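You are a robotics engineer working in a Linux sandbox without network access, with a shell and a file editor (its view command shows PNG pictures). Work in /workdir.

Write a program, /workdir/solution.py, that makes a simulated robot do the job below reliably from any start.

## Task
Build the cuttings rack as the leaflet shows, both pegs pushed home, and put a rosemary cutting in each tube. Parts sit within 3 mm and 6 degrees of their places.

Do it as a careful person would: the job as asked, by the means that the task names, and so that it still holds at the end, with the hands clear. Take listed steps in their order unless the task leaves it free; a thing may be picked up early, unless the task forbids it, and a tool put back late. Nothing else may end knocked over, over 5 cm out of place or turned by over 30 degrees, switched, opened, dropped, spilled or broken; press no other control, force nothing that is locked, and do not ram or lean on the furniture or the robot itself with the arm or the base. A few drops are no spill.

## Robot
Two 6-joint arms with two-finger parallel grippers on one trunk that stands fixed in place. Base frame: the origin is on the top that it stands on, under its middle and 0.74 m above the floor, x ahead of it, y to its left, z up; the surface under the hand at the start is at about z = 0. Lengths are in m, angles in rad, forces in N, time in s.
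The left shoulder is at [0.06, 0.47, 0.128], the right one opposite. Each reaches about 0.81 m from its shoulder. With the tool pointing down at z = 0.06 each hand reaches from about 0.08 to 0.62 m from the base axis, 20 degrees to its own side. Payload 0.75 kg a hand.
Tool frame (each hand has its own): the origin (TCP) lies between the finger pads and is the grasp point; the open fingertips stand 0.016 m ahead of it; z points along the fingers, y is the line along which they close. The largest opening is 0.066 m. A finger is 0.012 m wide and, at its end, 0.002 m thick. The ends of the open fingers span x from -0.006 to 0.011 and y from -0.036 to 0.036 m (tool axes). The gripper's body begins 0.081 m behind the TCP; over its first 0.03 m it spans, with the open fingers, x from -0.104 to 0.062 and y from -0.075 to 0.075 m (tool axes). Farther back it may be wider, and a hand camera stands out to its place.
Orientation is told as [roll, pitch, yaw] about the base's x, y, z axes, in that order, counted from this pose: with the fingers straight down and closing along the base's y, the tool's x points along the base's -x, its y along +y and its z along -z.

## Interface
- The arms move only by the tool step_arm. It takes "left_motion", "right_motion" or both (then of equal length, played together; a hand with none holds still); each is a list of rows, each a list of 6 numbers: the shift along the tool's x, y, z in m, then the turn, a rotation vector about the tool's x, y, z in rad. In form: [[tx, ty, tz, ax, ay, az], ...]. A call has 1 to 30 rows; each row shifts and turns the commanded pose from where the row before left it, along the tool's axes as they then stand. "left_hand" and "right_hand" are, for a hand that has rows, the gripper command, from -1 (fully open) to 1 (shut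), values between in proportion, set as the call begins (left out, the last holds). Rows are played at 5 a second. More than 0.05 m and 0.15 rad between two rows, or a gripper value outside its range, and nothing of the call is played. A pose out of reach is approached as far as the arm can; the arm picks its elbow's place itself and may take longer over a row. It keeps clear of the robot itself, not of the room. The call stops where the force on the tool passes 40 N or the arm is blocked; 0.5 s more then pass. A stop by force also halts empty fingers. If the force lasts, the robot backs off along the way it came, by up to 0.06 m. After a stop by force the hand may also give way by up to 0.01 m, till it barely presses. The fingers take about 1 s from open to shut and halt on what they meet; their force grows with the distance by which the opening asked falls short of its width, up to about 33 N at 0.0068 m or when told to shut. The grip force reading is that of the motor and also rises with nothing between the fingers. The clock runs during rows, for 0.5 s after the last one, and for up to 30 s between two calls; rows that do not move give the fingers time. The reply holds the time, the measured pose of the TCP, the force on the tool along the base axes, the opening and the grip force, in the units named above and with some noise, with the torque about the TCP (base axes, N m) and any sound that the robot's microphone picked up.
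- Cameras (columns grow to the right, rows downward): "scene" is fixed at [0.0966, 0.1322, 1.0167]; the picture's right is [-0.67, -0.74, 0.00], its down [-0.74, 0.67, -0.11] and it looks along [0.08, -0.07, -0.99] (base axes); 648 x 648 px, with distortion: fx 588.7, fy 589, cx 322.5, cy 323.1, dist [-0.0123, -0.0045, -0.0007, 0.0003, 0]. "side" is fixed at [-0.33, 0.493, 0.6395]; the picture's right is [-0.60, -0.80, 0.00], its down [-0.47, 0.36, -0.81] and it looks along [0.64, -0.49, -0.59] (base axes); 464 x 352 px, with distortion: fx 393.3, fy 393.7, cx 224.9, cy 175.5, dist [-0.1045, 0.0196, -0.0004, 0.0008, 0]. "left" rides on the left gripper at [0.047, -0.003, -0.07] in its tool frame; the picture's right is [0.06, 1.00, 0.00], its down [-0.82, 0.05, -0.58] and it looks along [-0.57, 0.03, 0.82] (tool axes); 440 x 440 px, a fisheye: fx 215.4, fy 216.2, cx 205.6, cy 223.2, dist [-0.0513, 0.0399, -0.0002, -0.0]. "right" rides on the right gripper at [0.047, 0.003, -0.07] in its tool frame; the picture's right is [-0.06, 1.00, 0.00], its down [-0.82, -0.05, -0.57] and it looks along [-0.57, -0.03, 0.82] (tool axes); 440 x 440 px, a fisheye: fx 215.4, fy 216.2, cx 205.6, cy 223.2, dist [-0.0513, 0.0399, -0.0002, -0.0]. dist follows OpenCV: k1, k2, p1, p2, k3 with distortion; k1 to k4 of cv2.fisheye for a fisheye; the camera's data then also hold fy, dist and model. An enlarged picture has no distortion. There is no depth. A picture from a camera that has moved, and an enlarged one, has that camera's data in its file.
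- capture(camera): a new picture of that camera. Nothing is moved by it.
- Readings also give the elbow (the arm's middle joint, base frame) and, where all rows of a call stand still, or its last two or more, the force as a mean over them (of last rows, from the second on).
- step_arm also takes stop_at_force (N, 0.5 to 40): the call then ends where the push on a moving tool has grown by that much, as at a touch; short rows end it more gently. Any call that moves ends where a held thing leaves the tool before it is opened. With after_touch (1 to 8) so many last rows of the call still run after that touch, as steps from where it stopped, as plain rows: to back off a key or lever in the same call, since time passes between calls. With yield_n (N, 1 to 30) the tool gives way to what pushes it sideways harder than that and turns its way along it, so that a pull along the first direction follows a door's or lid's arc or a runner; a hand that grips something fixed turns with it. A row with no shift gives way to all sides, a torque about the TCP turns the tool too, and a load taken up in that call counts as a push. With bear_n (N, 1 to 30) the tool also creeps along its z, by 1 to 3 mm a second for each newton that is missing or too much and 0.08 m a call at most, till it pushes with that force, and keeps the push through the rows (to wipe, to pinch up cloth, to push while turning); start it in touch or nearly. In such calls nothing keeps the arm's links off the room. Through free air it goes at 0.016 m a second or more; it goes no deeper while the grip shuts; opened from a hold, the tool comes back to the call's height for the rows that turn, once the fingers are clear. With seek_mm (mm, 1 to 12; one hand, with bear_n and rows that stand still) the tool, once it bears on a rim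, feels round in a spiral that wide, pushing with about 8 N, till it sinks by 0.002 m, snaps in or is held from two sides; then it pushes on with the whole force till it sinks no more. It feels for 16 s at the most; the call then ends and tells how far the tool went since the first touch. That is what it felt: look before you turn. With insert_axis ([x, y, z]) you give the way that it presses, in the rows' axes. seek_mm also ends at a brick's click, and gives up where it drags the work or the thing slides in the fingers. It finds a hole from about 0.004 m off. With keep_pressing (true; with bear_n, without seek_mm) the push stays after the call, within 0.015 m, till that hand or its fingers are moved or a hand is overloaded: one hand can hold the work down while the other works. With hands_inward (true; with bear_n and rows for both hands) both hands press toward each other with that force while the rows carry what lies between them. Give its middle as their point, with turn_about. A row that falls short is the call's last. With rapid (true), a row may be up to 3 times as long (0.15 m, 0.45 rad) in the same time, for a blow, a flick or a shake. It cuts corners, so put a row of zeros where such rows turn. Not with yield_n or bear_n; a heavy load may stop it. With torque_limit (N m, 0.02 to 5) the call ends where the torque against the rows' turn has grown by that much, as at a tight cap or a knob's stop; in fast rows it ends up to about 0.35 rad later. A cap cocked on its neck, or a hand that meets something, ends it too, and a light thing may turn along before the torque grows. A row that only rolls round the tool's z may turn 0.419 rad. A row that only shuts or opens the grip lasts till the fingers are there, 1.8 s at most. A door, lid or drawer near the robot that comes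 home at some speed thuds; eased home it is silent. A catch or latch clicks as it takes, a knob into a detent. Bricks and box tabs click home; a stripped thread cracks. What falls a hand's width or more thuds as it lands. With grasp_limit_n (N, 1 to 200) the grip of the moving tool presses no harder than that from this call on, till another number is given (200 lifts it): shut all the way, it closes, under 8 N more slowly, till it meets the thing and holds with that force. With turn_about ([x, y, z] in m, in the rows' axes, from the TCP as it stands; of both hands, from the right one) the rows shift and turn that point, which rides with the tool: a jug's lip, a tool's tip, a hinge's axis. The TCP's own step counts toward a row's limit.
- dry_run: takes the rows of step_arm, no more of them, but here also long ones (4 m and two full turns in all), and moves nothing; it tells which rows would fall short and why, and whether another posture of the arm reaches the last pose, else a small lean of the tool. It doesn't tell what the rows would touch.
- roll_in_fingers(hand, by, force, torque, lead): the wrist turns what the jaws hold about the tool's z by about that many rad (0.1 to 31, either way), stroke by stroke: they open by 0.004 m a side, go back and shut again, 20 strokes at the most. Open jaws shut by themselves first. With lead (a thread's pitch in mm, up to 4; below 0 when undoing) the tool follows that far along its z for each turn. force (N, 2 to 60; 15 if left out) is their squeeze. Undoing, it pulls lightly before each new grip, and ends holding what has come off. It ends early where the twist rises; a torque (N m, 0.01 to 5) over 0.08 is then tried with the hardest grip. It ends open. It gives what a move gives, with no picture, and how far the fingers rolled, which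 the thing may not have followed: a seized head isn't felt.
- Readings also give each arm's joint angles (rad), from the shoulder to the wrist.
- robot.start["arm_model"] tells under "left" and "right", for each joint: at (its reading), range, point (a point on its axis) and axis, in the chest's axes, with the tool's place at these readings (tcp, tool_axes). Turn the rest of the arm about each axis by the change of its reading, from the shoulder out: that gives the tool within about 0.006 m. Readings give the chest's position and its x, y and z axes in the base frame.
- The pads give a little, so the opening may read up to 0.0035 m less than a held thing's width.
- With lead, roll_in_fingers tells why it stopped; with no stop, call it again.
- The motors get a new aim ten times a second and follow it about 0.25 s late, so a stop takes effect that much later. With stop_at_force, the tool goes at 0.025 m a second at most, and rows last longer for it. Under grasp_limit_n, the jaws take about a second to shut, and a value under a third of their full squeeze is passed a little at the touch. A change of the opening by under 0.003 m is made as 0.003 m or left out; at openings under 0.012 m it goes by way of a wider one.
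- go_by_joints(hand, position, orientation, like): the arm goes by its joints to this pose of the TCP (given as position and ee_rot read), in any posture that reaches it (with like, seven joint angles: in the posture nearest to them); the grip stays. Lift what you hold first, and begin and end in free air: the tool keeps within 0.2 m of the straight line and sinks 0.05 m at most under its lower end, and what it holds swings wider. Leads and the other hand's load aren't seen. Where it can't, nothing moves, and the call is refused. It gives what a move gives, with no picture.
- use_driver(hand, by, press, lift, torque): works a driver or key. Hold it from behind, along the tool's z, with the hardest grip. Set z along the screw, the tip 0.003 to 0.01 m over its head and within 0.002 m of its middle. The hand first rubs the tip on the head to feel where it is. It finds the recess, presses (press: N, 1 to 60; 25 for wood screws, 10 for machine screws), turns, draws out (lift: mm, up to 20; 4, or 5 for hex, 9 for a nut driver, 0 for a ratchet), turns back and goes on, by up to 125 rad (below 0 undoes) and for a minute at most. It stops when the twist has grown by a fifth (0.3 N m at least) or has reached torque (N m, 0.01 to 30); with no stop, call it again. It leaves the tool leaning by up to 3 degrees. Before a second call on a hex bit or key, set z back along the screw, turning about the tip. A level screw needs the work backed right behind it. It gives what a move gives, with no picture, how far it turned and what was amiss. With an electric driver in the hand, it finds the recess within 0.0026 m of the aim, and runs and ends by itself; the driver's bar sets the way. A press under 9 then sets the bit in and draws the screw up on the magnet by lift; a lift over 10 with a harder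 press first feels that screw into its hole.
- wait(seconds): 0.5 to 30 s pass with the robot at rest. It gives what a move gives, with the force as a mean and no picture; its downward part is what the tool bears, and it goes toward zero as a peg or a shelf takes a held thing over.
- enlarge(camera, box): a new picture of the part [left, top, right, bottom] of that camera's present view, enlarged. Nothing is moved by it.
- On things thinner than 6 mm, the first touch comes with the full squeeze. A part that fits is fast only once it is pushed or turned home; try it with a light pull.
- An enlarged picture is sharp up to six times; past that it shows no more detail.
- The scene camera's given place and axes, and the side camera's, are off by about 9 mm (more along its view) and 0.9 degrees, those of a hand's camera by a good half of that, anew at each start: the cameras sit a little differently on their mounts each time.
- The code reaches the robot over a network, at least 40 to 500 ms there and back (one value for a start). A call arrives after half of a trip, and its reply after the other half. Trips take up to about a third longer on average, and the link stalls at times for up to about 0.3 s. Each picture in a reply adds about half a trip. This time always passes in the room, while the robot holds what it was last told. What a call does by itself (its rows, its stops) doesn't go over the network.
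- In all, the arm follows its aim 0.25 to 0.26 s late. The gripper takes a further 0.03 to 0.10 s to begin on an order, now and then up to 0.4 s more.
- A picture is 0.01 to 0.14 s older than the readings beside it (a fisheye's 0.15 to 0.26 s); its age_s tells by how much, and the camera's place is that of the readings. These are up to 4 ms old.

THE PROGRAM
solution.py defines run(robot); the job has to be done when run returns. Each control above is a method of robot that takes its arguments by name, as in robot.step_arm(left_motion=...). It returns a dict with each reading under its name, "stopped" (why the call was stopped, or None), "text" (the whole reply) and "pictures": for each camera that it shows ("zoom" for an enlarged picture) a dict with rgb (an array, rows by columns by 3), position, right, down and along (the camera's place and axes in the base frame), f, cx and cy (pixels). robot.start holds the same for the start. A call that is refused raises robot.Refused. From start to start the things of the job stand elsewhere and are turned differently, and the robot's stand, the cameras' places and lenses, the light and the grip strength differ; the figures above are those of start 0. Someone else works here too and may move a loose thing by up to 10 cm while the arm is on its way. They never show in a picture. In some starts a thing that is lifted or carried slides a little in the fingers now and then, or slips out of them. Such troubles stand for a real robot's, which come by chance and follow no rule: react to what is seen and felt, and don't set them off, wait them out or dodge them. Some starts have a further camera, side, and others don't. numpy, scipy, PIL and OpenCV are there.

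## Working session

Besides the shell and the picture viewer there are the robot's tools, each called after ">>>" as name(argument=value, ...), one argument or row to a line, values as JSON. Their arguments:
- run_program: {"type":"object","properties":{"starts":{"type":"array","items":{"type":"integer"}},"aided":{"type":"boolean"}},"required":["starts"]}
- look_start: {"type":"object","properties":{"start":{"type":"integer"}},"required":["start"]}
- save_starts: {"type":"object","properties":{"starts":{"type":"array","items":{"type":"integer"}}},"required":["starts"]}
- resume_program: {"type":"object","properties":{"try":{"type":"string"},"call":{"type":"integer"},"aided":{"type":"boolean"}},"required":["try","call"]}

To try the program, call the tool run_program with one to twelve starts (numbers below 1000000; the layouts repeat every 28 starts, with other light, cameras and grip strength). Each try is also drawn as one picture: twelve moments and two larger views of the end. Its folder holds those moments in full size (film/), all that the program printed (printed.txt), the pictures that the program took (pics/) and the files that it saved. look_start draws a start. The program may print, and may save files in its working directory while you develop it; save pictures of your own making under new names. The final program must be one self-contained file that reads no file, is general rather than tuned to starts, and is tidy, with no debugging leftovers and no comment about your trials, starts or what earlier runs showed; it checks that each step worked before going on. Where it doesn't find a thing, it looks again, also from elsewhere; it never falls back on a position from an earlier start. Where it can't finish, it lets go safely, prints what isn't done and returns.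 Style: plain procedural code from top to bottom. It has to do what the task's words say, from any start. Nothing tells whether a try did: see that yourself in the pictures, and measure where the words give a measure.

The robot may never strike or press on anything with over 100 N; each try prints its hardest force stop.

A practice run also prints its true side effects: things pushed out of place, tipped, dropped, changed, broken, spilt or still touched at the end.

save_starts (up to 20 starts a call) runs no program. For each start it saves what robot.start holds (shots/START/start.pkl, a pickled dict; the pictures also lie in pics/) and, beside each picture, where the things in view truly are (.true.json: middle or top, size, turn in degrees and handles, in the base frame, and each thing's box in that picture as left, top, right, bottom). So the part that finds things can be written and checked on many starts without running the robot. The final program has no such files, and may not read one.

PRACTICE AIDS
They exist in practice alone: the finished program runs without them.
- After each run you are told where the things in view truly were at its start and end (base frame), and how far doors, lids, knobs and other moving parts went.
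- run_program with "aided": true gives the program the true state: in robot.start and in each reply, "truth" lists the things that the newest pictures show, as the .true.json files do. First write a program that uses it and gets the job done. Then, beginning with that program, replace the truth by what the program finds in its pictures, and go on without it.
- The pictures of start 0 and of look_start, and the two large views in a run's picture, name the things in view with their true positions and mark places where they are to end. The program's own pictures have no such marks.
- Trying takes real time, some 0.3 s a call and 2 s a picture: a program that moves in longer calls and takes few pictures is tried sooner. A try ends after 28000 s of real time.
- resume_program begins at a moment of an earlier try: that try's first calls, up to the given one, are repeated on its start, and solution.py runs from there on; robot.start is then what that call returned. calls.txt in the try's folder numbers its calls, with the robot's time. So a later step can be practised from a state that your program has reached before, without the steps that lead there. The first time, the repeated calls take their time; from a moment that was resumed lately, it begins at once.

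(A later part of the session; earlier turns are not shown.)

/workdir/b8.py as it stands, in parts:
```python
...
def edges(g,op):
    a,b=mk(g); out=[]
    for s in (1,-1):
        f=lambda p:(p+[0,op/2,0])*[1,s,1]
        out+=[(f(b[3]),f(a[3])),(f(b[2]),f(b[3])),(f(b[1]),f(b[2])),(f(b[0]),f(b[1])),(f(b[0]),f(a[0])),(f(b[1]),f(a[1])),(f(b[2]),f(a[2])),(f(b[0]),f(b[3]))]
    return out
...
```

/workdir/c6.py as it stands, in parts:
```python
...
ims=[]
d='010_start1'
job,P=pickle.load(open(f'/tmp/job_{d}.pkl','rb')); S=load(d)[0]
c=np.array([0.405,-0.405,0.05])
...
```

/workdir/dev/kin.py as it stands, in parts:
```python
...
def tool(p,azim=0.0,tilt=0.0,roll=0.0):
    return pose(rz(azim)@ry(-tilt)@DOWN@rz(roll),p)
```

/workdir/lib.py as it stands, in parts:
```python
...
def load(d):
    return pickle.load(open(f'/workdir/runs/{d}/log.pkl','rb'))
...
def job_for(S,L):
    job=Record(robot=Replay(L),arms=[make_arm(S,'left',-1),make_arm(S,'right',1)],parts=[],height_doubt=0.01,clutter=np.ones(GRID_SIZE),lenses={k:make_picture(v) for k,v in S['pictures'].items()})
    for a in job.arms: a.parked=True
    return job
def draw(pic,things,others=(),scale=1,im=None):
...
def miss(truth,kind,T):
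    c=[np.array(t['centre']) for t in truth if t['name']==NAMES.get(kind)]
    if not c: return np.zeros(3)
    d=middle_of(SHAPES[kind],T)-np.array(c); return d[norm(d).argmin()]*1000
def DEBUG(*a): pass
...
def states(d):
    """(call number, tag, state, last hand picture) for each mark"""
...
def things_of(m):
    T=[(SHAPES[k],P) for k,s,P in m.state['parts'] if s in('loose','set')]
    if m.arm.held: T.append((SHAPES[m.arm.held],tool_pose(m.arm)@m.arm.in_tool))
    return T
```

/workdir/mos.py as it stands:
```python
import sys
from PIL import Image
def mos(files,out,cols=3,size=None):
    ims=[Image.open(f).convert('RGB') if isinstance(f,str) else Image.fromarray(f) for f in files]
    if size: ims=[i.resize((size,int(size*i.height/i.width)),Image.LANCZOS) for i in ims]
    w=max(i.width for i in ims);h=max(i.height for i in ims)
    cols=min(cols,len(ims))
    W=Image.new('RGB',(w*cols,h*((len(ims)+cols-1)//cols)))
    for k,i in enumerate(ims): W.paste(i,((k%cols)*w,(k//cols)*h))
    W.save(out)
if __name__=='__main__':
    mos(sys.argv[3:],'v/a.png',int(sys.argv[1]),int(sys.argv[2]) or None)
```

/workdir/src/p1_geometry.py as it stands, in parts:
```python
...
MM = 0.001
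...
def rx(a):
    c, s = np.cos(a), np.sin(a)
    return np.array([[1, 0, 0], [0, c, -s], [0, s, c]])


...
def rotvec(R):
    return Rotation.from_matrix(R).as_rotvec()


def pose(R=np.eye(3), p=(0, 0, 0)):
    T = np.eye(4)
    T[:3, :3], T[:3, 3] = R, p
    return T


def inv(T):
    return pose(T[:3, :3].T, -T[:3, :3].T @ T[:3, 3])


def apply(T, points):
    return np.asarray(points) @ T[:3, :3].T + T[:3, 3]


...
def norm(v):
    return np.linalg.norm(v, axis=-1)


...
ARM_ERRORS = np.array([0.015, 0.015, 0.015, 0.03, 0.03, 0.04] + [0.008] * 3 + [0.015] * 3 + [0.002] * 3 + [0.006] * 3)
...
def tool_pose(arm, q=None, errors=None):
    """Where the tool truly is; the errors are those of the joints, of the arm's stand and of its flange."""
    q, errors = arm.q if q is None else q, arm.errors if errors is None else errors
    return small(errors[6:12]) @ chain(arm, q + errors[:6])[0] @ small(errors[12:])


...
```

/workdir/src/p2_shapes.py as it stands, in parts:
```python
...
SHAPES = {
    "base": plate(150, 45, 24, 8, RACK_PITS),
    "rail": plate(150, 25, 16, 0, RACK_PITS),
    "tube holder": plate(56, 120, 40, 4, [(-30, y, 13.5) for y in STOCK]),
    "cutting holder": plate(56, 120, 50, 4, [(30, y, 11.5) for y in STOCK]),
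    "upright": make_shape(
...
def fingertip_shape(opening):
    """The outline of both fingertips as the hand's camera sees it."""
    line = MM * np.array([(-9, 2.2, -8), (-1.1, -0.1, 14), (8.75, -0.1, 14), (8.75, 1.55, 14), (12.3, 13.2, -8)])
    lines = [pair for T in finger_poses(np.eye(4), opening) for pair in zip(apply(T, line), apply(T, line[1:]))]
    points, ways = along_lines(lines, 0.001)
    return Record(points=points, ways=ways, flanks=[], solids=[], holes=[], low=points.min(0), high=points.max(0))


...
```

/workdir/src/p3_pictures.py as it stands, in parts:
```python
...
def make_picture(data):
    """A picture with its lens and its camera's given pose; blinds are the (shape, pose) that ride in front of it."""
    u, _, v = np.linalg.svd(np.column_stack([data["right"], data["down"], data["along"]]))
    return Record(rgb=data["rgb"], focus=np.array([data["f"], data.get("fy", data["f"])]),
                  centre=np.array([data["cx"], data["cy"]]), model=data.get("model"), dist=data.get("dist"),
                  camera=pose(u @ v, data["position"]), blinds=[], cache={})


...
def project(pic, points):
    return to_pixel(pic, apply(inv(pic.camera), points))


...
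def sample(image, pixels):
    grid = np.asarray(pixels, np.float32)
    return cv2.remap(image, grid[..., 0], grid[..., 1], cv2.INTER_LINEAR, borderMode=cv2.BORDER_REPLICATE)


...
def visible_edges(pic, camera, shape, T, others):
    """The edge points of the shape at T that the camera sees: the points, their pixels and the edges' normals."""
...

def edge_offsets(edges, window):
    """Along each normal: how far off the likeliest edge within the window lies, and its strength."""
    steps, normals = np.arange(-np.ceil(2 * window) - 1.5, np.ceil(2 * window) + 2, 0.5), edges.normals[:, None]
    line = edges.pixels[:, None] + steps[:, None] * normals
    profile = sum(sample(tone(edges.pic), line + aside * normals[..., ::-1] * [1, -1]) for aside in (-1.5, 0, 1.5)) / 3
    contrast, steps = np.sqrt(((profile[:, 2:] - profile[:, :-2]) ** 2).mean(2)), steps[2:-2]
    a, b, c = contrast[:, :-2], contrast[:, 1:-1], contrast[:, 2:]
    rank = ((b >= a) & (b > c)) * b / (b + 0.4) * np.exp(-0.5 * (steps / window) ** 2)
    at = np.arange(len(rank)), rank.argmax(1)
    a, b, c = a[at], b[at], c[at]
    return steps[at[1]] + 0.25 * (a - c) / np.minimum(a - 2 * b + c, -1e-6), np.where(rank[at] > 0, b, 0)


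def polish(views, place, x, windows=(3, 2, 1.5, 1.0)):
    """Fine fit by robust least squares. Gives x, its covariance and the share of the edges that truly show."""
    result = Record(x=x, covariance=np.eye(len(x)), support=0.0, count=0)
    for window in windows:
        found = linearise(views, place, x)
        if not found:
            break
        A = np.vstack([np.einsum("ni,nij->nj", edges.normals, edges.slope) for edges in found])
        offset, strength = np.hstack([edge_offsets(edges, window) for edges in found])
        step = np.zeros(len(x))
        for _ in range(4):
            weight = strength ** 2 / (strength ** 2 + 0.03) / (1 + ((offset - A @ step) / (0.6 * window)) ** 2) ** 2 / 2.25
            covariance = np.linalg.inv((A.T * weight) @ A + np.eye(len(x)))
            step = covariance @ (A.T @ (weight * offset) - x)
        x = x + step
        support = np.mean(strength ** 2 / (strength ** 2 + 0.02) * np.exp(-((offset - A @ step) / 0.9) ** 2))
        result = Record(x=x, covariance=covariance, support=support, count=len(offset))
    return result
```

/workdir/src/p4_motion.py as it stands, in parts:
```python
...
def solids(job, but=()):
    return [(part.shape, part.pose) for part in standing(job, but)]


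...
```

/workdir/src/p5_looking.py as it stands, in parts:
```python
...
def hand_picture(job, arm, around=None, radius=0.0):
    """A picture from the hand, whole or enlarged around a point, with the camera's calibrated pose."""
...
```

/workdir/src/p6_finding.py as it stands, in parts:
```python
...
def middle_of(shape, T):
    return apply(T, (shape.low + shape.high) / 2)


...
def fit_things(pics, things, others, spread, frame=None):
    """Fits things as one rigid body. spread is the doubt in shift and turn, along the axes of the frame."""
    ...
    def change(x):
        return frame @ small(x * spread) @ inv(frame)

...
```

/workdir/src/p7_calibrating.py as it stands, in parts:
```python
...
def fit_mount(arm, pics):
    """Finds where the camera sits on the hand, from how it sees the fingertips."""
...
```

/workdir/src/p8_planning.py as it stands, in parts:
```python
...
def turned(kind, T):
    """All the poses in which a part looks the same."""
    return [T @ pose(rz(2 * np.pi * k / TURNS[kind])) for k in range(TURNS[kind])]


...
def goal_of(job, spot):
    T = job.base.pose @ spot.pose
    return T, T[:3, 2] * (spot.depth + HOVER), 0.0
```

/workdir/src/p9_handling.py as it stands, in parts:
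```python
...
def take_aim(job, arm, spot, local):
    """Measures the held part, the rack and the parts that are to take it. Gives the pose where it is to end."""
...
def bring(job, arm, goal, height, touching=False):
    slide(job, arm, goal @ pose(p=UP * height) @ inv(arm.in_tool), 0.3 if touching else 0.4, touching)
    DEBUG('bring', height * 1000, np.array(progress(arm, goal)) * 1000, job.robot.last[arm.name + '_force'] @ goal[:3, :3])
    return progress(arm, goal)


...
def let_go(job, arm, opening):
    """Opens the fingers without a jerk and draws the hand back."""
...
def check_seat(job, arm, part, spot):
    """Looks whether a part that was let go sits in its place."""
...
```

View /workdir/v/a.png

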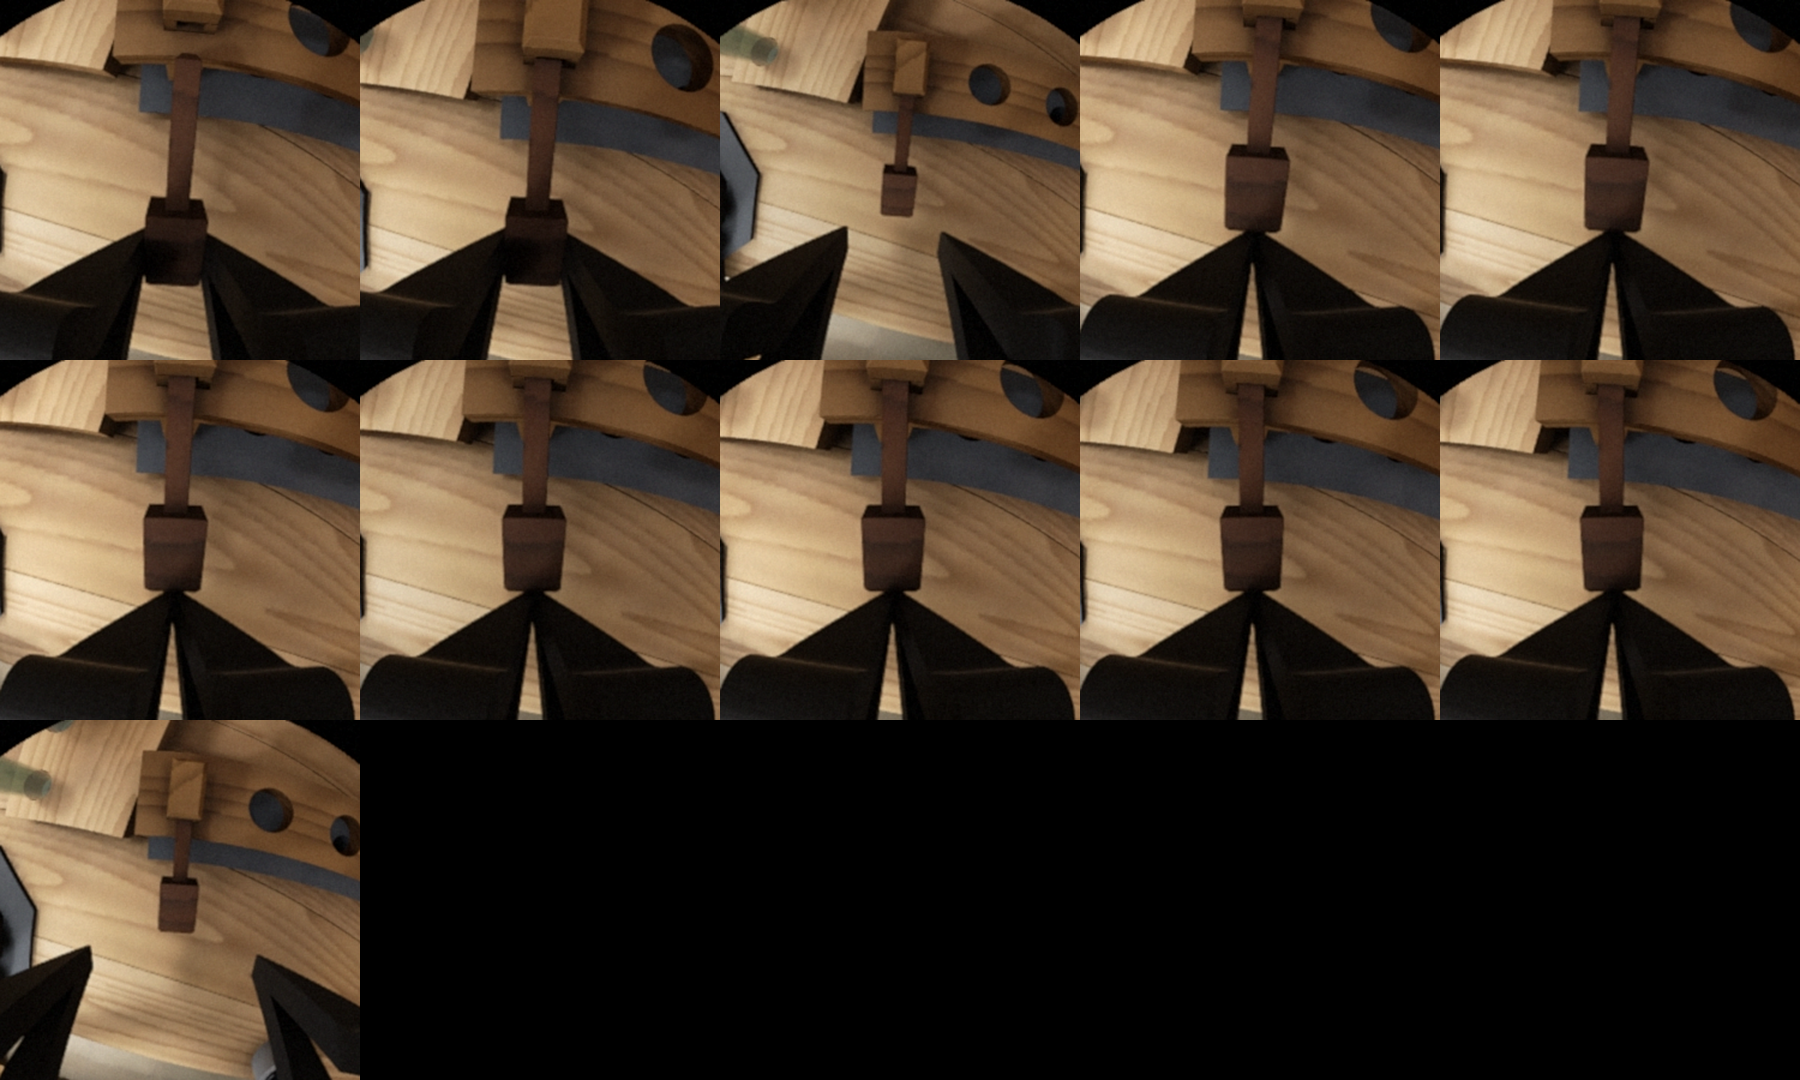

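```bash
cd /workdir; cat > cmp.py <<'E'
from lib import *
d=sys.argv[1]; M=states(d)
for m in M:
    if m.tag[0] in('rack','seat') and m.truth and (len(sys.argv)<3 or int(sys.argv[2])<=m.n<=int(sys.argv[3])):
        B=[P for k,s,P in m.state['parts'] if k=='base'][0]; off=miss(m.truth,'base',B); out=f'{m.n} {m.tag[0]} base {off.round(1)} tilt {np.degrees(B[:2,2]).round(2)}'
        if m.arm.held:
            T=tool_pose(m.arm)@m.arm.in_tool; out+=f' {m.arm.held} rel {(miss(m.truth,m.arm.held,T)-off*[1,1,0]).round(1)} z {middle_of(SHAPES[m.arm.held],T)[2]*1000:.1f} axis {np.degrees(T[:3,2]).round(1)}'
        print(out)
E
python cmp.py 013_start2
```

```text
61 rack base [-6.4  2.9  0. ] tilt [0. 0.] upright rel [ 0.2  0.3 -0.4] z 104.6 axis [-0.2 -0.  57.3]
63 rack base [-6.6  3.2  0.2] tilt [-0.01 -0.01] upright rel [ 0.1  0.4 -0.5] z 93.5 axis [-0.2 -0.2 57.3]
73 rack base [-6.7  3.6  0.3] tilt [-0.02 -0.  ]
73 seat base [-6.7  3.4 -0.1] tilt [-0.02 -0.02]
88 rack base [-6.7  3.4 -0.1] tilt [-0.02 -0.02] upright rel [1.  0.4 0.6] z 106.6 axis [-0.1 -0.2 57.3]
90 rack base [-6.7  2.5  0.2] tilt [-0.03 -0.03] upright rel [1.5 0.8 1.2] z 93.2 axis [-0.2 -0.3 57.3]
105 rack base [-6.5  2.5  0.6] tilt [-0.03 -0.04]
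105 seat base [-6.9  2.6  0.3] tilt [-0.04 -0.05]
120 rack base [-6.9  2.6  0.3] tilt [-0.04 -0.05] rail rel [ 0.3  0.4 -0. ] z 144.0 axis [ 0.7 -1.2 57.3]
122 rack base [-6.5  3.5  0.2] tilt [-0.04 -0.05] rail rel [0.1 0.  0.3] z 146.3 axis [-0.3  0.6 57.3]
131 rack base [-6.9  2.7  0.2] tilt [-0.04 -0.05] rail rel [1.2 0.3 0.5] z 141.5 axis [ 0.8 -1.8 57.3]
143 rack base [-6.5  3.5  0.3] tilt [-0.04 -0.04] rail rel [-0.1 -0.4  0.4] z 142.4 axis [ 0.7 -1.6 57.3]
158 rack base [-6.5  3.1  0.4] tilt [-0.04 -0.04]
158 seat base [-6.   3.4 -0.1] tilt [-0.02 -0.04]
172 rack base [-6.   3.4 -0.1] tilt [-0.02 -0.04] peg rel [-2.1 -0.5 -1.1] z 105.9 axis [-54.8 -16.6   0.9]
174 rack base [-6.   3.   0.6] tilt [-0.01 -0.05] peg rel [-1.7 -0.3 -2.1] z 105.9 axis [-54.8 -16.6  -0.3]
183 rack base [-7.2  2.7  0.6] tilt [ 0.02 -0.07] peg rel [-1.  -0.1 -2. ] z 104.0 axis [-54.7 -16.7   2.3]
192 rack base [-8.9  2.4  0.4] tilt [-0.01 -0.06] peg rel [ 1.4  0.3 -2.1] z 104.9 axis [-54.9 -16.2   1.2]
204 rack base [-6.5  3.2  0.7] tilt [ 0.01 -0.07] peg rel [-1.4 -0.5 -1.9] z 105.1 axis [-55.2 -15.4   0.7]
216 rack base [-6.4  3.8  0.7] tilt [ 0.02 -0.04] peg rel [-1.2 -1.  -0.9] z 106.1 axis [-55.2 -15.3   0.4]
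```

```bash
cd /workdir; python - <<'E'
from lib import *
M=states('013_start2')
for m in M:
    if m.n in(161,164,170,172,174):
        T=tool_pose(m.arm)@m.arm.in_tool if m.arm.held else [P for k,s,P in m.state['parts'] if k=='peg' and P[1,3]>0.2][0]
        print(m.n,m.tag[0],miss(m.truth,'peg',T).round(1),(inv(tool_pose(m.arm))@T)[:3,3]*1000)
m=[m for m in M if m.n==174][-1]
print(m.arm.errors/ARM_ERRORS, m.arm.mount[:3,3]*1000)
im=draw(m.pic,things_of(m),scale=4)[0:1100,400:1400]
raw=cv2.resize(m.pic.rgb,None,fx=4,fy=4,interpolation=cv2.INTER_CUBIC)[0:1100,550:1150]
mos([im,(255*(raw/255.)**0.6).astype(np.uint8)],'v/a.png',2)
E
```

```text
161 look [-6.9  3.2 -0.1] [17.304  0.495 68.169]
164 look [-6.9  2.9 -0.1] [17.602 -0.956 42.779]
170 grip [-7.6  3.2 -1.1] [19.053  0.    10.943]
172 grip [-8.   2.9 -0.6] [18.309  0.242 11.977]
172 rack [-8.1  2.9 -1.1] [18.221  0.241 12.306]
174 grip [-7.6  2.7 -2.1] [18.221  0.241 12.306]
174 rack [-7.6  2.7 -2.1] [18.225  0.251 12.309]
[ 0.33   0.646 -0.137 -0.022 -0.389 -0.757 -0.804  0.294  0.132 -0.176 -0.433  0.37  -0.096  0.102  0.431 -0.691 -0.461  0.12 ] [ 52.038  -2.569 -73.277]
```

View /workdir/v/a.png

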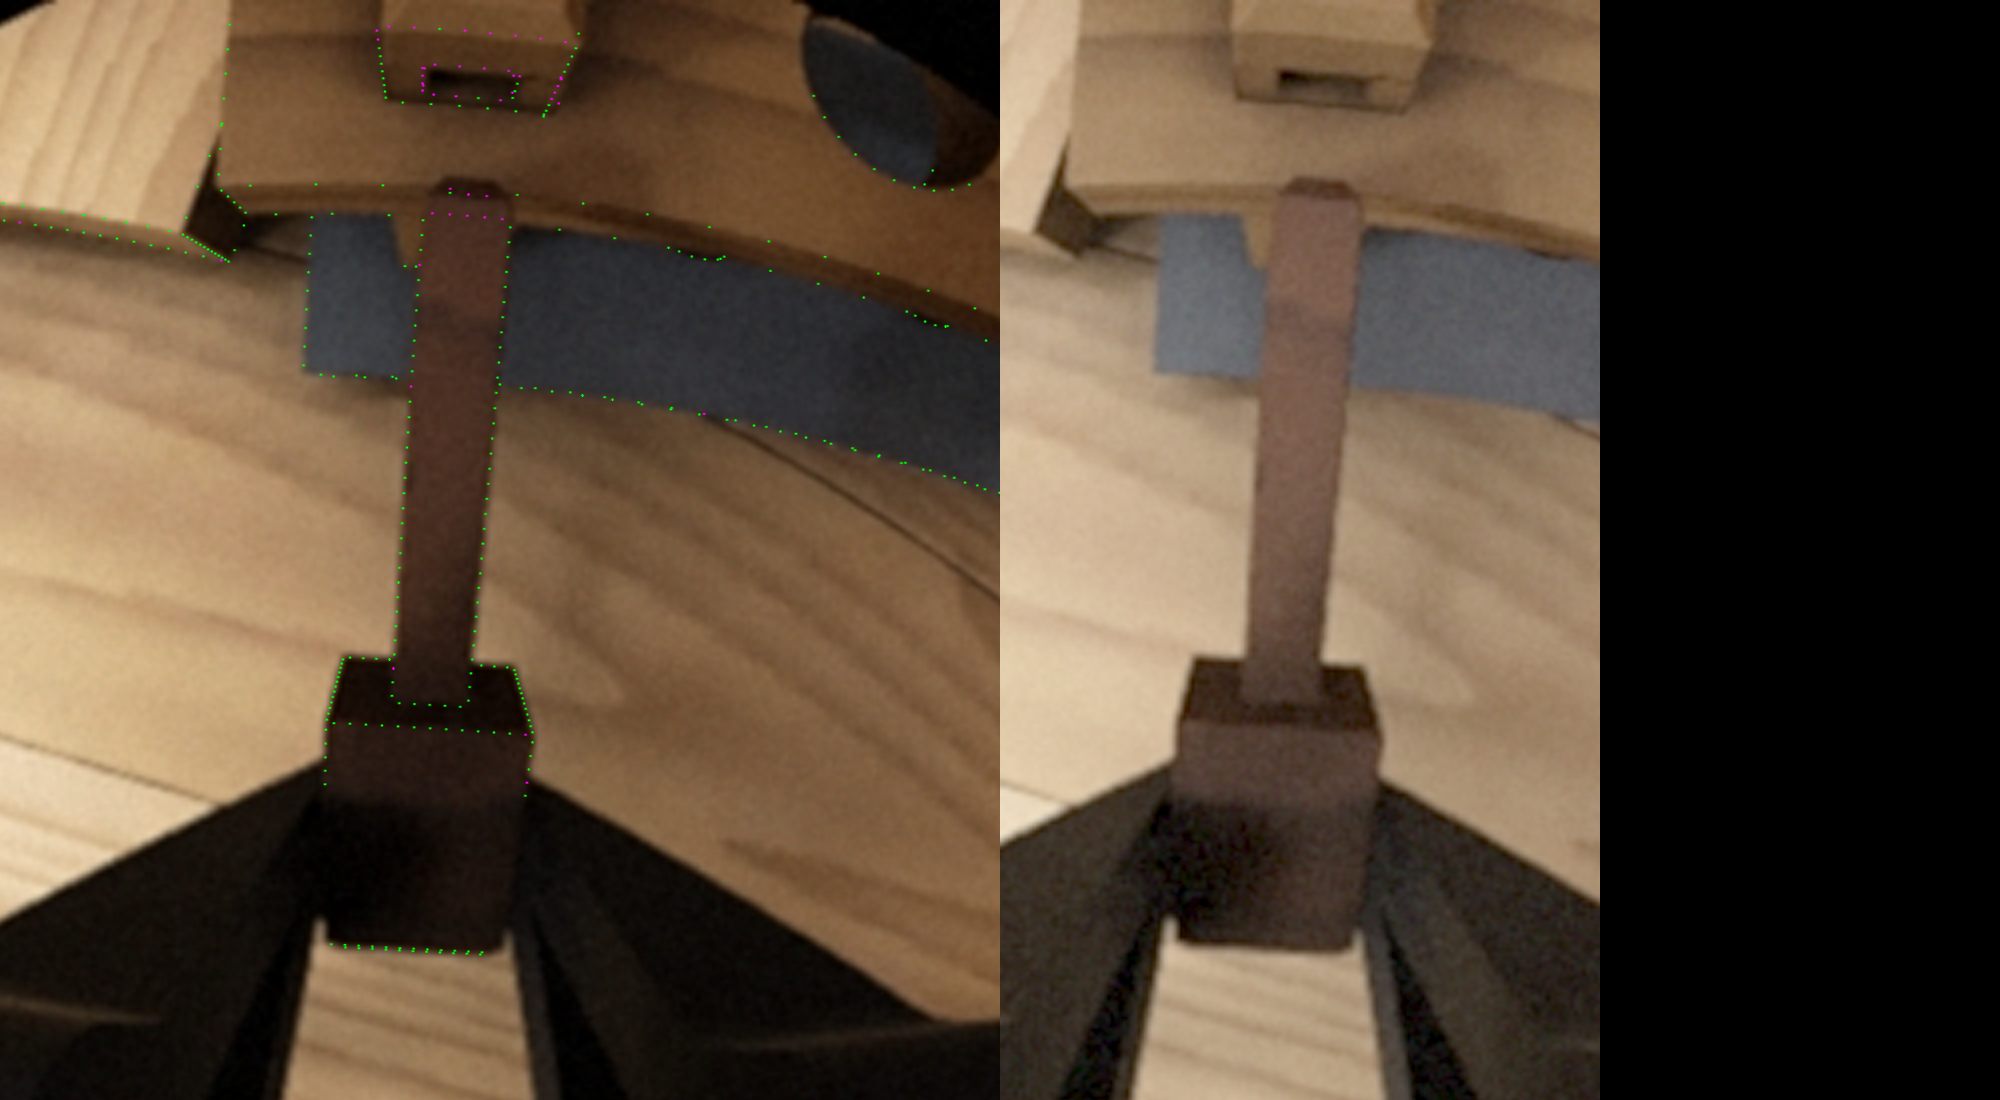

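```bash
cd /workdir; cat > c10.py <<'E'
import lib
from lib import *
def mk(p):
    def tone(pic):
        if pic.cache.get('p')!=p:
            v=(pic.rgb.astype(np.float32)+6)**p; v*=10/np.percentile(v,75); v*=0.5/p; g=v.mean(2,keepdims=True)
            pic.cache.update(p=p,tone=cv2.GaussianBlur(g,(0,0),0.6)[...,None]+2.5*cv2.GaussianBlur(v-g,(0,0),1))
        return pic.cache['tone']
    return tone
for d in ('010_start0','010_start1'):
  job,P=pickle.load(open(f'/tmp/job_{d}.pkl','rb'))
  for name,pics in (('scene',P[:1]),('left',P[1:9]),('right',P[9:])):
    out=[]
    for p in (0.5,1,1.5,2.2):
        lib.tone=mk(p); X=[]
        for pic in pics:
            for part in job.parts[:4]:
                pts,U,N=visible_edges(pic,pic.camera,part.shape,part.pose,solids(job,[part]))
                if len(pts)<5: continue
                o,s=edge_offsets(Record(pic=pic,pixels=U,normals=N),1.5); L=pic.rgb.mean(2,dtype=np.float32)+6
                c=np.log(sample(L,(U+3*N)[None])[0]/sample(L,(U-3*N)[None])[0]); X.append(np.column_stack([o,c])[(s>0.1)&(abs(o)<1.5)])
        X=np.vstack(X); out.append([np.median((X[:,0]*np.sign(X[:,1]))[(abs(X[:,1])>a)&(abs(X[:,1])<b)]) for a,b in((0.2,0.5),(0.5,0.9),(0.9,3))])
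    print(d,name,np.round(out,2).tolist())
E
python c10.py
```

```text
010_start0 scene [[0.0, -0.04, -0.1], [0.02, -0.0, -0.02], [0.05, 0.03, 0.03], [0.09, 0.07, 0.09]]
010_start0 left [[-0.06, -0.17, -0.35], [-0.02, -0.11, -0.22], [0.02, -0.05, -0.11], [0.07, 0.03, -0.0]]
010_start0 right [[-0.06, -0.15, -0.37], [-0.01, -0.08, -0.23], [0.04, -0.02, -0.12], [0.1, 0.05, -0.01]]
010_start1 scene [[0.0, -0.09, -0.15], [0.03, -0.04, -0.05], [0.05, 0.01, 0.02], [0.1, 0.05, 0.09]]
010_start1 left [[-0.06, -0.11, -0.25], [-0.01, -0.06, -0.15], [0.02, -0.01, -0.07], [0.08, 0.05, 0.01]]
010_start1 right [[-0.07, -0.15, -0.34], [-0.02, -0.08, -0.19], [0.03, -0.01, -0.08], [0.09, 0.06, 0.03]]
```

```bash
cd /workdir; python - <<'E'
s=open('/workdir/src/p3_pictures.py').read()
a=s.index('def edge_offsets'); b=s.index('def polish')
s=s[:a]+'''def contrasts(image, edges, steps):
    """How fast an image changes at the steps along each edge point's normal."""
    normals = edges.normals[:, None]
    line = edges.pixels[:, None] + np.r_[steps[0] - 0.5, steps, steps[-1] + 0.5][:, None] * normals
    profile = sum(sample(image, line + aside * normals[..., ::-1] * [1, -1]) for aside in (-1.5, 0, 1.5)) / 3
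    contrast = np.sqrt(((profile[:, 2:] - profile[:, :-2]) ** 2).mean(2))
    a, b, c = contrast[:, :-2], contrast[:, 1:-1], contrast[:, 2:]
    return ((b >= a) & (b > c)) * b, steps[1:-1] + 0.25 * (a - c) / np.minimum(a - 2 * b + c, -1e-9)


def edge_offsets(edges, window):
    """Along each normal: how far off the likeliest edge within the window lies, and its strength.

    The edge is picked by tone, then located in linear light, where blur does not shift it.
    """
    if "linear" not in edges.pic.cache:
        edges.pic.cache["linear"] = cv2.GaussianBlur((edges.pic.rgb / np.float32(255)) ** 2, (0, 0), 0.6)
    steps, rows = np.arange(-np.ceil(2 * window) - 1, np.ceil(2 * window) + 1.5, 0.5), np.arange(len(edges.pixels))
    strength, rough = contrasts(tone(edges.pic), edges, steps)
    best = (strength / (strength + 0.4) * np.exp(-0.5 * (steps[1:-1] / window) ** 2)).argmax(1)
    peak, fine = contrasts(edges.pic.cache["linear"], edges, steps)
    rough = rough[rows, best]
    peak *= np.abs(fine - rough[:, None]) < 1
    return np.where(peak.max(1) > 0, fine[rows, peak.argmax(1)], rough), strength[rows, best]


'''+s[b:]
s=s.replace("return ((b >= a) & (b > c)) * b, steps[1:-1] + 0.25 * (a - c) / np.minimum(a - 2 * b + c, -1e-9)","return ((b >= a) & (b > c)) * b, steps[1:-1] + np.clip(0.25 * (a - c) / np.minimum(a - 2 * b + c, -1e-9), -1, 1)")
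open('/workdir/src/p3_pictures.py','w').write(s)
E
sed -i 's/for p in (0.5,1,1.5,2.2)/for p in (0.5,)/' c10.py; python c10.py; python - <<'E'
import lib
from lib import *
M=states('013_start2')
for m in M:
    if m.n in(170,172,174,183,192,204,216) and m.tag[0]=='grip':
        T=tool_pose(m.arm)@m.arm.in_tool; tool=tool_pose(m.arm)
        spread = np.array([0.003, 0.0007, 0.003, 0.015, 0.08, 0.015])
        f=fit_things([m.pic],[(SHAPES['peg'],T)],[],spread,tool@pose(p=m.arm.hold.pad)); T2=f.change@T
        print(m.n,miss(m.truth,'peg',T).round(1),miss(m.truth,'peg',T2).round(1),round(f.support,2),np.degrees(T2[2,2]).round(1),[t['tilt'] for t in m.truth if t['name']=='walnut peg' and t['centre'][2]>0.08],np.sqrt(np.diag(f.covariance))*spread*[1e3,1e3,1e3,57,57,57])
E
```

```text
010_start0 scene [[0.07, 0.05, 0.09]]
010_start0 left [[0.05, 0.01, -0.02]]
010_start0 right [[0.07, 0.03, -0.02]]
010_start1 scene [[0.09, 0.05, 0.09]]
010_start1 left [[0.02, 0.02, -0.0]]
010_start1 right [[0.06, 0.04, 0.02]]
170 [-7.6  3.2 -1.1] [-7.4  3.  -0.2] 0.84 -0.2 [0] [0.185 0.136 0.35  0.664 0.785 0.196]
172 [-8.   2.9 -0.6] [-7.1  3.3  1.2] 0.85 -0.1 [0] [0.163 0.135 0.333 0.669 0.662 0.209]
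174 [-7.6  2.7 -2.1] [-6.7  3.1  0.2] 0.81 -1.2 [1] [0.163 0.137 0.339 0.662 0.676 0.241]
183 [-8.1  2.6 -1.1] [-7.2  3.   0.4] 0.82 1.1 [1] [0.173 0.136 0.349 0.66  0.682 0.237]
192 [-7.2  2.7 -1.5] [-6.6  3.1  0.5] 0.83 -0.3 [1] [0.171 0.132 0.371 0.67  0.672 0.224]
204 [-7.9  2.7 -1.8] [-7.3  3.   0.3] 0.79 -0.5 [1] [0.185 0.138 0.379 0.667 0.703 0.261]
216 [-7.5  2.7 -1. ] [-6.9  3.   1. ] 0.81 -0.6 [1] [0.18  0.134 0.386 0.661 0.693 0.239]
```

```bash
cd /workdir; cat > c11.py <<'E'
import lib
from lib import *
R=[];ims=[]
for n in range(28):
    S=pickle.load(open(f'shots/{n}/start.pkl','rb')); job=job_for(S,[])
    for arm in job.arms:
        pic=make_picture(S['pictures'][arm.name]); pic.opening=arm.opening; m0=arm.mount; s=fit_mount(arm,[pic])
        E=arm.mount@inv(m0)
        R.append([s,*(apply(E,[0.0035,0,0.014])-[0.0035,0,0.014])*1000,*np.degrees(rotvec(E[:3,:3]))])
        if n in(1,5) :
            pic.camera=arm.mount; im=draw(pic,[(fingertip_shape(arm.opening),np.eye(4))],scale=8); u=(project(pic,np.array([0.003,0.033*arm.side,0.008]))*8).astype(int); ims.append(im[u[1]-200:u[1]+250,u[0]-225:u[0]+225])
R=np.array(R); g=R[R[:,0]>0.7]; print(len(g),g.mean(0),g.std(0),np.median(g,0)); mos(ims,'v/a.png',4)
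E
python c11.py
```

```text
56 [ 0.868 -0.116 -0.283 -1.436 -0.003  0.036  0.005] [0.047 4.31  3.636 4.862 0.112 0.048 0.201] [ 0.879 -0.639 -0.243 -1.686 -0.018  0.036  0.027]
```

View /workdir/v/a.png

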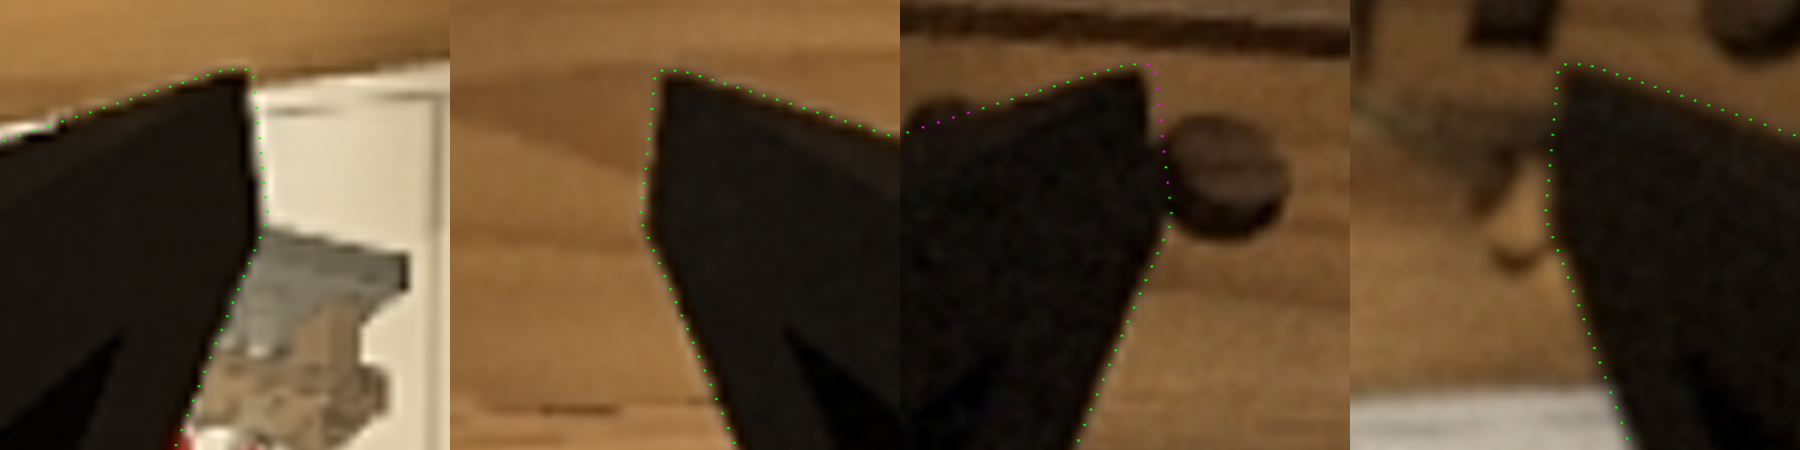

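```bash
cd /workdir; sed -i 's/line = MM \* np.array(\[(-9, 2.2, -8), (-1.1, -0.1, 14), (8.75, -0.1, 14), (8.75, 1.55, 14), (12.3, 13.2, -8)\])/line = MM * np.array([(-9, 2.2, -6), (-1.1, -0.1, 16), (8.75, -0.1, 16), (8.75, 1.55, 16), (12.3, 13.2, -6)])/' src/p2_shapes.py
cat > dev/x1.py <<'E'
def experiment(job):
    arm=job.arms[0]; spot=min((s for s in job.places if s.kind=='peg'),key=lambda s:norm((goal_of(job,s)[0]-tool_pose(arm))[:3,3]))
    now=tool_pose(arm)@arm.in_tool
    local=inv(job.base.pose)@max(turned('peg',goal_of(job,spot)[0]),key=lambda T:np.trace(T[:3,:3].T@now[:3,:3]))
    take_aim(job,arm,spot,local); goal=take_aim(job,arm,spot,local)
    for h in (54,49,45): bring(job,arm,goal,h*MM)
    pivot=job.base.pose@pose(p=(0,0.023,0.024))
    for k,h in enumerate((41,37,33,29,25,20,15,10,5,2,0,-2,-4,-6,-8)):
        s=np.clip((38-h)/11,0,1); g=pivot@pose(rx(-s*np.radians(3.4)))@inv(pivot)@goal
        bring(job,arm,g,h*MM,True); DEBUG('   ',(inv(g)@tool_pose(arm)@arm.in_tool)[:3,3]*1000,job.robot.last['text'][-200:] if 'sound' in job.robot.last['text'] or 'click' in job.robot.last['text'] else '')
        if k%2==0: hand_picture(job,arm)
    part=let_go(job,arm,0.036)
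    check_seat(job,arm,part,spot)
E
cat > tr.py <<'E'
from lib import *
S,L=load(sys.argv[1]); ims=[]; n=int(sys.argv[2])
for name,k,r in L:
    if name=='mark': continue
    n+=1
    if name=='capture':
        print(n,[(t['name'][-4:],t['centre'],t['yaw'],t['tilt']) for t in r['truth'] if t['name'] in('slate base','oak rail') or (t['name']=='walnut peg' and t['centre'][2]>0.08)])
        if k['camera']!='scene': ims.append(r['pictures'][k['camera']]['rgb'][:300,60:360])
mos(ims,'v/a.png',6,300)
E
python mkres.py 013_start2 174 dev/x1.py
```

```text
(no output)
```

>>> resume_program(
  try="013_start2",
  call=174,
  aided=true,
)

```text
start 2: the program ran to its end; ended at 472 s after 34 calls; force stops 0; side effects: none; picture: runs/015_start2/film.png
truly, at the start (base frame, m): slate base middle [0.262, 0.131, 0.012], turned -73.0 degrees; oak rail middle [0.401, 0.088, 0.008], turned -93.0 degrees; oak upright middle [0.376, 0.315, 0.081], turned -90.0 degrees; walnut peg middle [0.261, 0.324, 0.05], turned -80.0 degrees; clear tube middle [0.226, 0.375, 0.067], turned -90.0 degrees; clear tube middle [0.286, 0.375, 0.067], turned -90.0 degrees; clear tube middle [0.346, 0.375, 0.067], turned -90.0 degrees; clear tube middle [0.406, 0.375, 0.067], turned -90.0 degrees; oak upright middle [0.376, -0.115, 0.091], turned -90.0 degrees; walnut peg middle [0.296, -0.126, 0.06], turned -79.0 degrees; corked cutting middle [0.065, -0.24, 0.015], turned 157.0 degrees; corked cutting middle [0.26, -0.303, 0.014], turned -178.0 degrees; corked cutting middle [0.485, -0.208, 0.015], turned -170.0 degrees; corked cutting middle [0.149, -0.198, 0.015], turned 122.0 degrees; rack leaflet middle [0.611, 0.07, 0.133], turned -89.0 degrees; water tank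 middle [0.399, -0.305, 0.05], turned -90.0 degrees
truly, at the end (base frame, m): slate base middle [0.262, 0.131, 0.012], turned -74.0 degrees; oak rail middle [0.262, 0.131, 0.092], turned -74.0 degrees; oak upright middle [0.226, 0.251, 0.065], turned -73.0 degrees; walnut peg middle [0.214, 0.247, 0.104], turned -74.0 degrees; clear tube middle [0.226, 0.375, 0.067], turned -90.0 degrees; clear tube middle [0.286, 0.375, 0.067], turned -90.0 degrees; clear tube middle [0.346, 0.375, 0.067], turned -90.0 degrees; clear tube middle [0.406, 0.375, 0.067], turned -90.0 degrees; oak upright middle [0.297, 0.011, 0.065], turned -74.0 degrees; walnut peg middle [0.296, -0.126, 0.06], turned -79.0 degrees; corked cutting middle [0.065, -0.24, 0.015], turned 157.0 degrees; corked cutting middle [0.26, -0.303, 0.014], turned -178.0 degrees; corked cutting middle [0.485, -0.208, 0.015], turned -170.0 degrees; corked cutting middle [0.149, -0.198, 0.015], turned 122.0 degrees; waterer base middle [0.309, -0.65, 0.022], turned -90.0 degrees; pipe cross middle [0.284, -0.415, 0.021], turned -90.0 degrees
t 469.8 69
```

```bash
cd /workdir; cat runs/015_start2/debug.txt | cut -c1-110 | awk '/bring/{printf "%s",$0;next}{$1="";$2="";print}'; python tr.py 015_start2 174
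```

```text
  grip peg 0.81 159 [ 1.04 -0.11 -1.87 0. 0.93 0.07]
  rack 0.66 233 [-0.47 -0.56 -0.28 0.01 -0. -0.17]
  taker 0.67 54 [ 0.33 0.37 0.04 -0. -0. -0.01]
  grip peg 0.81 159 [ 0. 0.02 -0.05 0.03 -0.03 -0.07]
  rack 0.66 223 [-0.01 -0.1 -0.22 0.01 -0. -0.03]
  taker 0.68 53 [ 0.32 0.37 0.04 -0.01 0.01 -0.01]
177 t424 bring 54.00 [54.75  1.51] [-1.9   0.53  1.  ]178 t426 bring 49.00 [48.74  1.19] [ 1.2  -3.46 -0.31]179 t428 bring 45.00 [43.98  0.82] [ 1.7  -1.05  0.73]180 t429 bring 41.00 [41.63  0.11] [0.1  2.35 0.18]  [-0.11 -0.16 41.63]
182 t432 bring 37.00 [38.59  0.77] [ 3.21 -1.67  1.05]  [-0.54 -0.72 38.59]
183 t434 bring 33.00 [33.75  1.45] [ 4.3  -2.11 -0.02]  [-1.09 -0.71 33.75]
185 t437 bring 29.00 [29.44  0.69] [ 2.37 -3.46  1.35]  [-0.07 -0.61 29.44]
186 t439 bring 25.00 [25.75  0.71] [ 2.38 -2.9   1.18]  [ 0.02 -0.82 25.75]
188 t441 bring 20.00 [20.28  0.26] [-0.17 -2.11  0.42]  [-0.41 0.14 20.28]
189 t443 bring 15.00 [16.64  0.52] [ 1.7  -3.65  1.63]  [-0.64 0.05 16.64]
191 t446 bring 10.00 [11.23  0.77] [ 1.43 -4.17  2.01]  [-0.88 -0.48 11.23]
192 t448 bring 5.00 [6.06 0.74] [ 0.96 -3.91  2.53]  [-0.6 -0.75 6.06]
194 t450 bring 2.00 [2.95 0.6 ] [ 2.02 -2.69  1.9 ]  [-0.59 -0.57 2.95]
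195 t452 bring 0.00 [1.62 0.84] [ 3.63 -2.95  3.71]  [-0.84 -0.87 1.62]
197 t455 bring -2.00 [0.32 1.23] [ 3.52 -1.87  3.62]  [-1.18 -1.12 0.32]
198 t457 bring -4.00 [-1.5   0.69] [-0.96 -2.05  2.37]  [-0.9 -0.75 -1.5 ]
200 t460 bring -6.00 [-1.96  0.2 ] [-0.82 -2.77  4.76]  [-0.37 -0.48 -1.96]
201 t462 bring -8.00 [-2.5   0.77] [-4.36 -4.25  7.45]  [-0.43 0.1 -2.51]
  rack 0.74 483 [ 0.21 0.42 -0.08 -0.02 -0.02 0.08]
  seat 0.74 [-0.15 -0.61 0.17] [0.21 0.03 0.09]
175 [('base', [0.262, 0.131, 0.012], -73.0, 0), ('rail', [0.262, 0.131, 0.092], -73.0, 0), (' peg', [0.163, 0.232, 0.108], -73.0, 1)]
176 [('base', [0.262, 0.131, 0.012], -73.0, 0), ('rail', [0.262, 0.131, 0.092], -73.0, 0), (' peg', [0.163, 0.232, 0.108], -73.0, 1)]
181 [('base', [0.262, 0.131, 0.012], -73.0, 0), ('rail', [0.262, 0.131, 0.092], -73.0, 0), (' peg', [0.174, 0.235, 0.105], -74.0, 0)]
184 [('base', [0.262, 0.131, 0.012], -73.0, 0), ('rail', [0.264, 0.131, 0.093], -74.0, 0), (' peg', [0.184, 0.238, 0.108], -73.0, 1)]
187 [('base', [0.262, 0.131, 0.012], -73.0, 0), ('rail', [0.264, 0.131, 0.093], -74.0, 1), (' peg', [0.194, 0.242, 0.108], -74.0, 3)]
190 [('base', [0.262, 0.131, 0.012], -73.0, 0), ('rail', [0.265, 0.131, 0.093], -74.0, 2), (' peg', [0.203, 0.243, 0.108], -74.0, 3)]
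193 [('base', [0.262, 0.131, 0.012], -74.0, 0), ('rail', [0.264, 0.131, 0.093], -74.0, 2), (' peg', [0.213, 0.247, 0.108], -74.0, 4)]
196 [('base', [0.262, 0.131, 0.012], -74.0, 0), ('rail', [0.265, 0.132, 0.094], -74.0, 2), (' peg', [0.218, 0.249, 0.108], -74.0, 4)]
199 [('base', [0.262, 0.131, 0.012], -74.0, 0), ('rail', [0.266, 0.132, 0.094], -74.0, 4), (' peg', [0.22, 0.249, 0.107], -74.0, 4)]
202 [('base', [0.262, 0.131, 0.012], -74.0, 0), ('rail', [0.267, 0.132, 0.094], -74.0, 5), (' peg', [0.222, 0.249, 0.107], -74.0, 4)]
207 [('base', [0.262, 0.131, 0.012], -74.0, 0), ('rail', [0.262, 0.131, 0.092], -74.0, 0), (' peg', [0.214, 0.247, 0.104], -74.0, 2)]
208 [('base', [0.262, 0.131, 0.012], -74.0, 0), ('rail', [0.262, 0.131, 0.092], -74.0, 0), (' peg', [0.214, 0.247, 0.104], -74.0, 2)]
```

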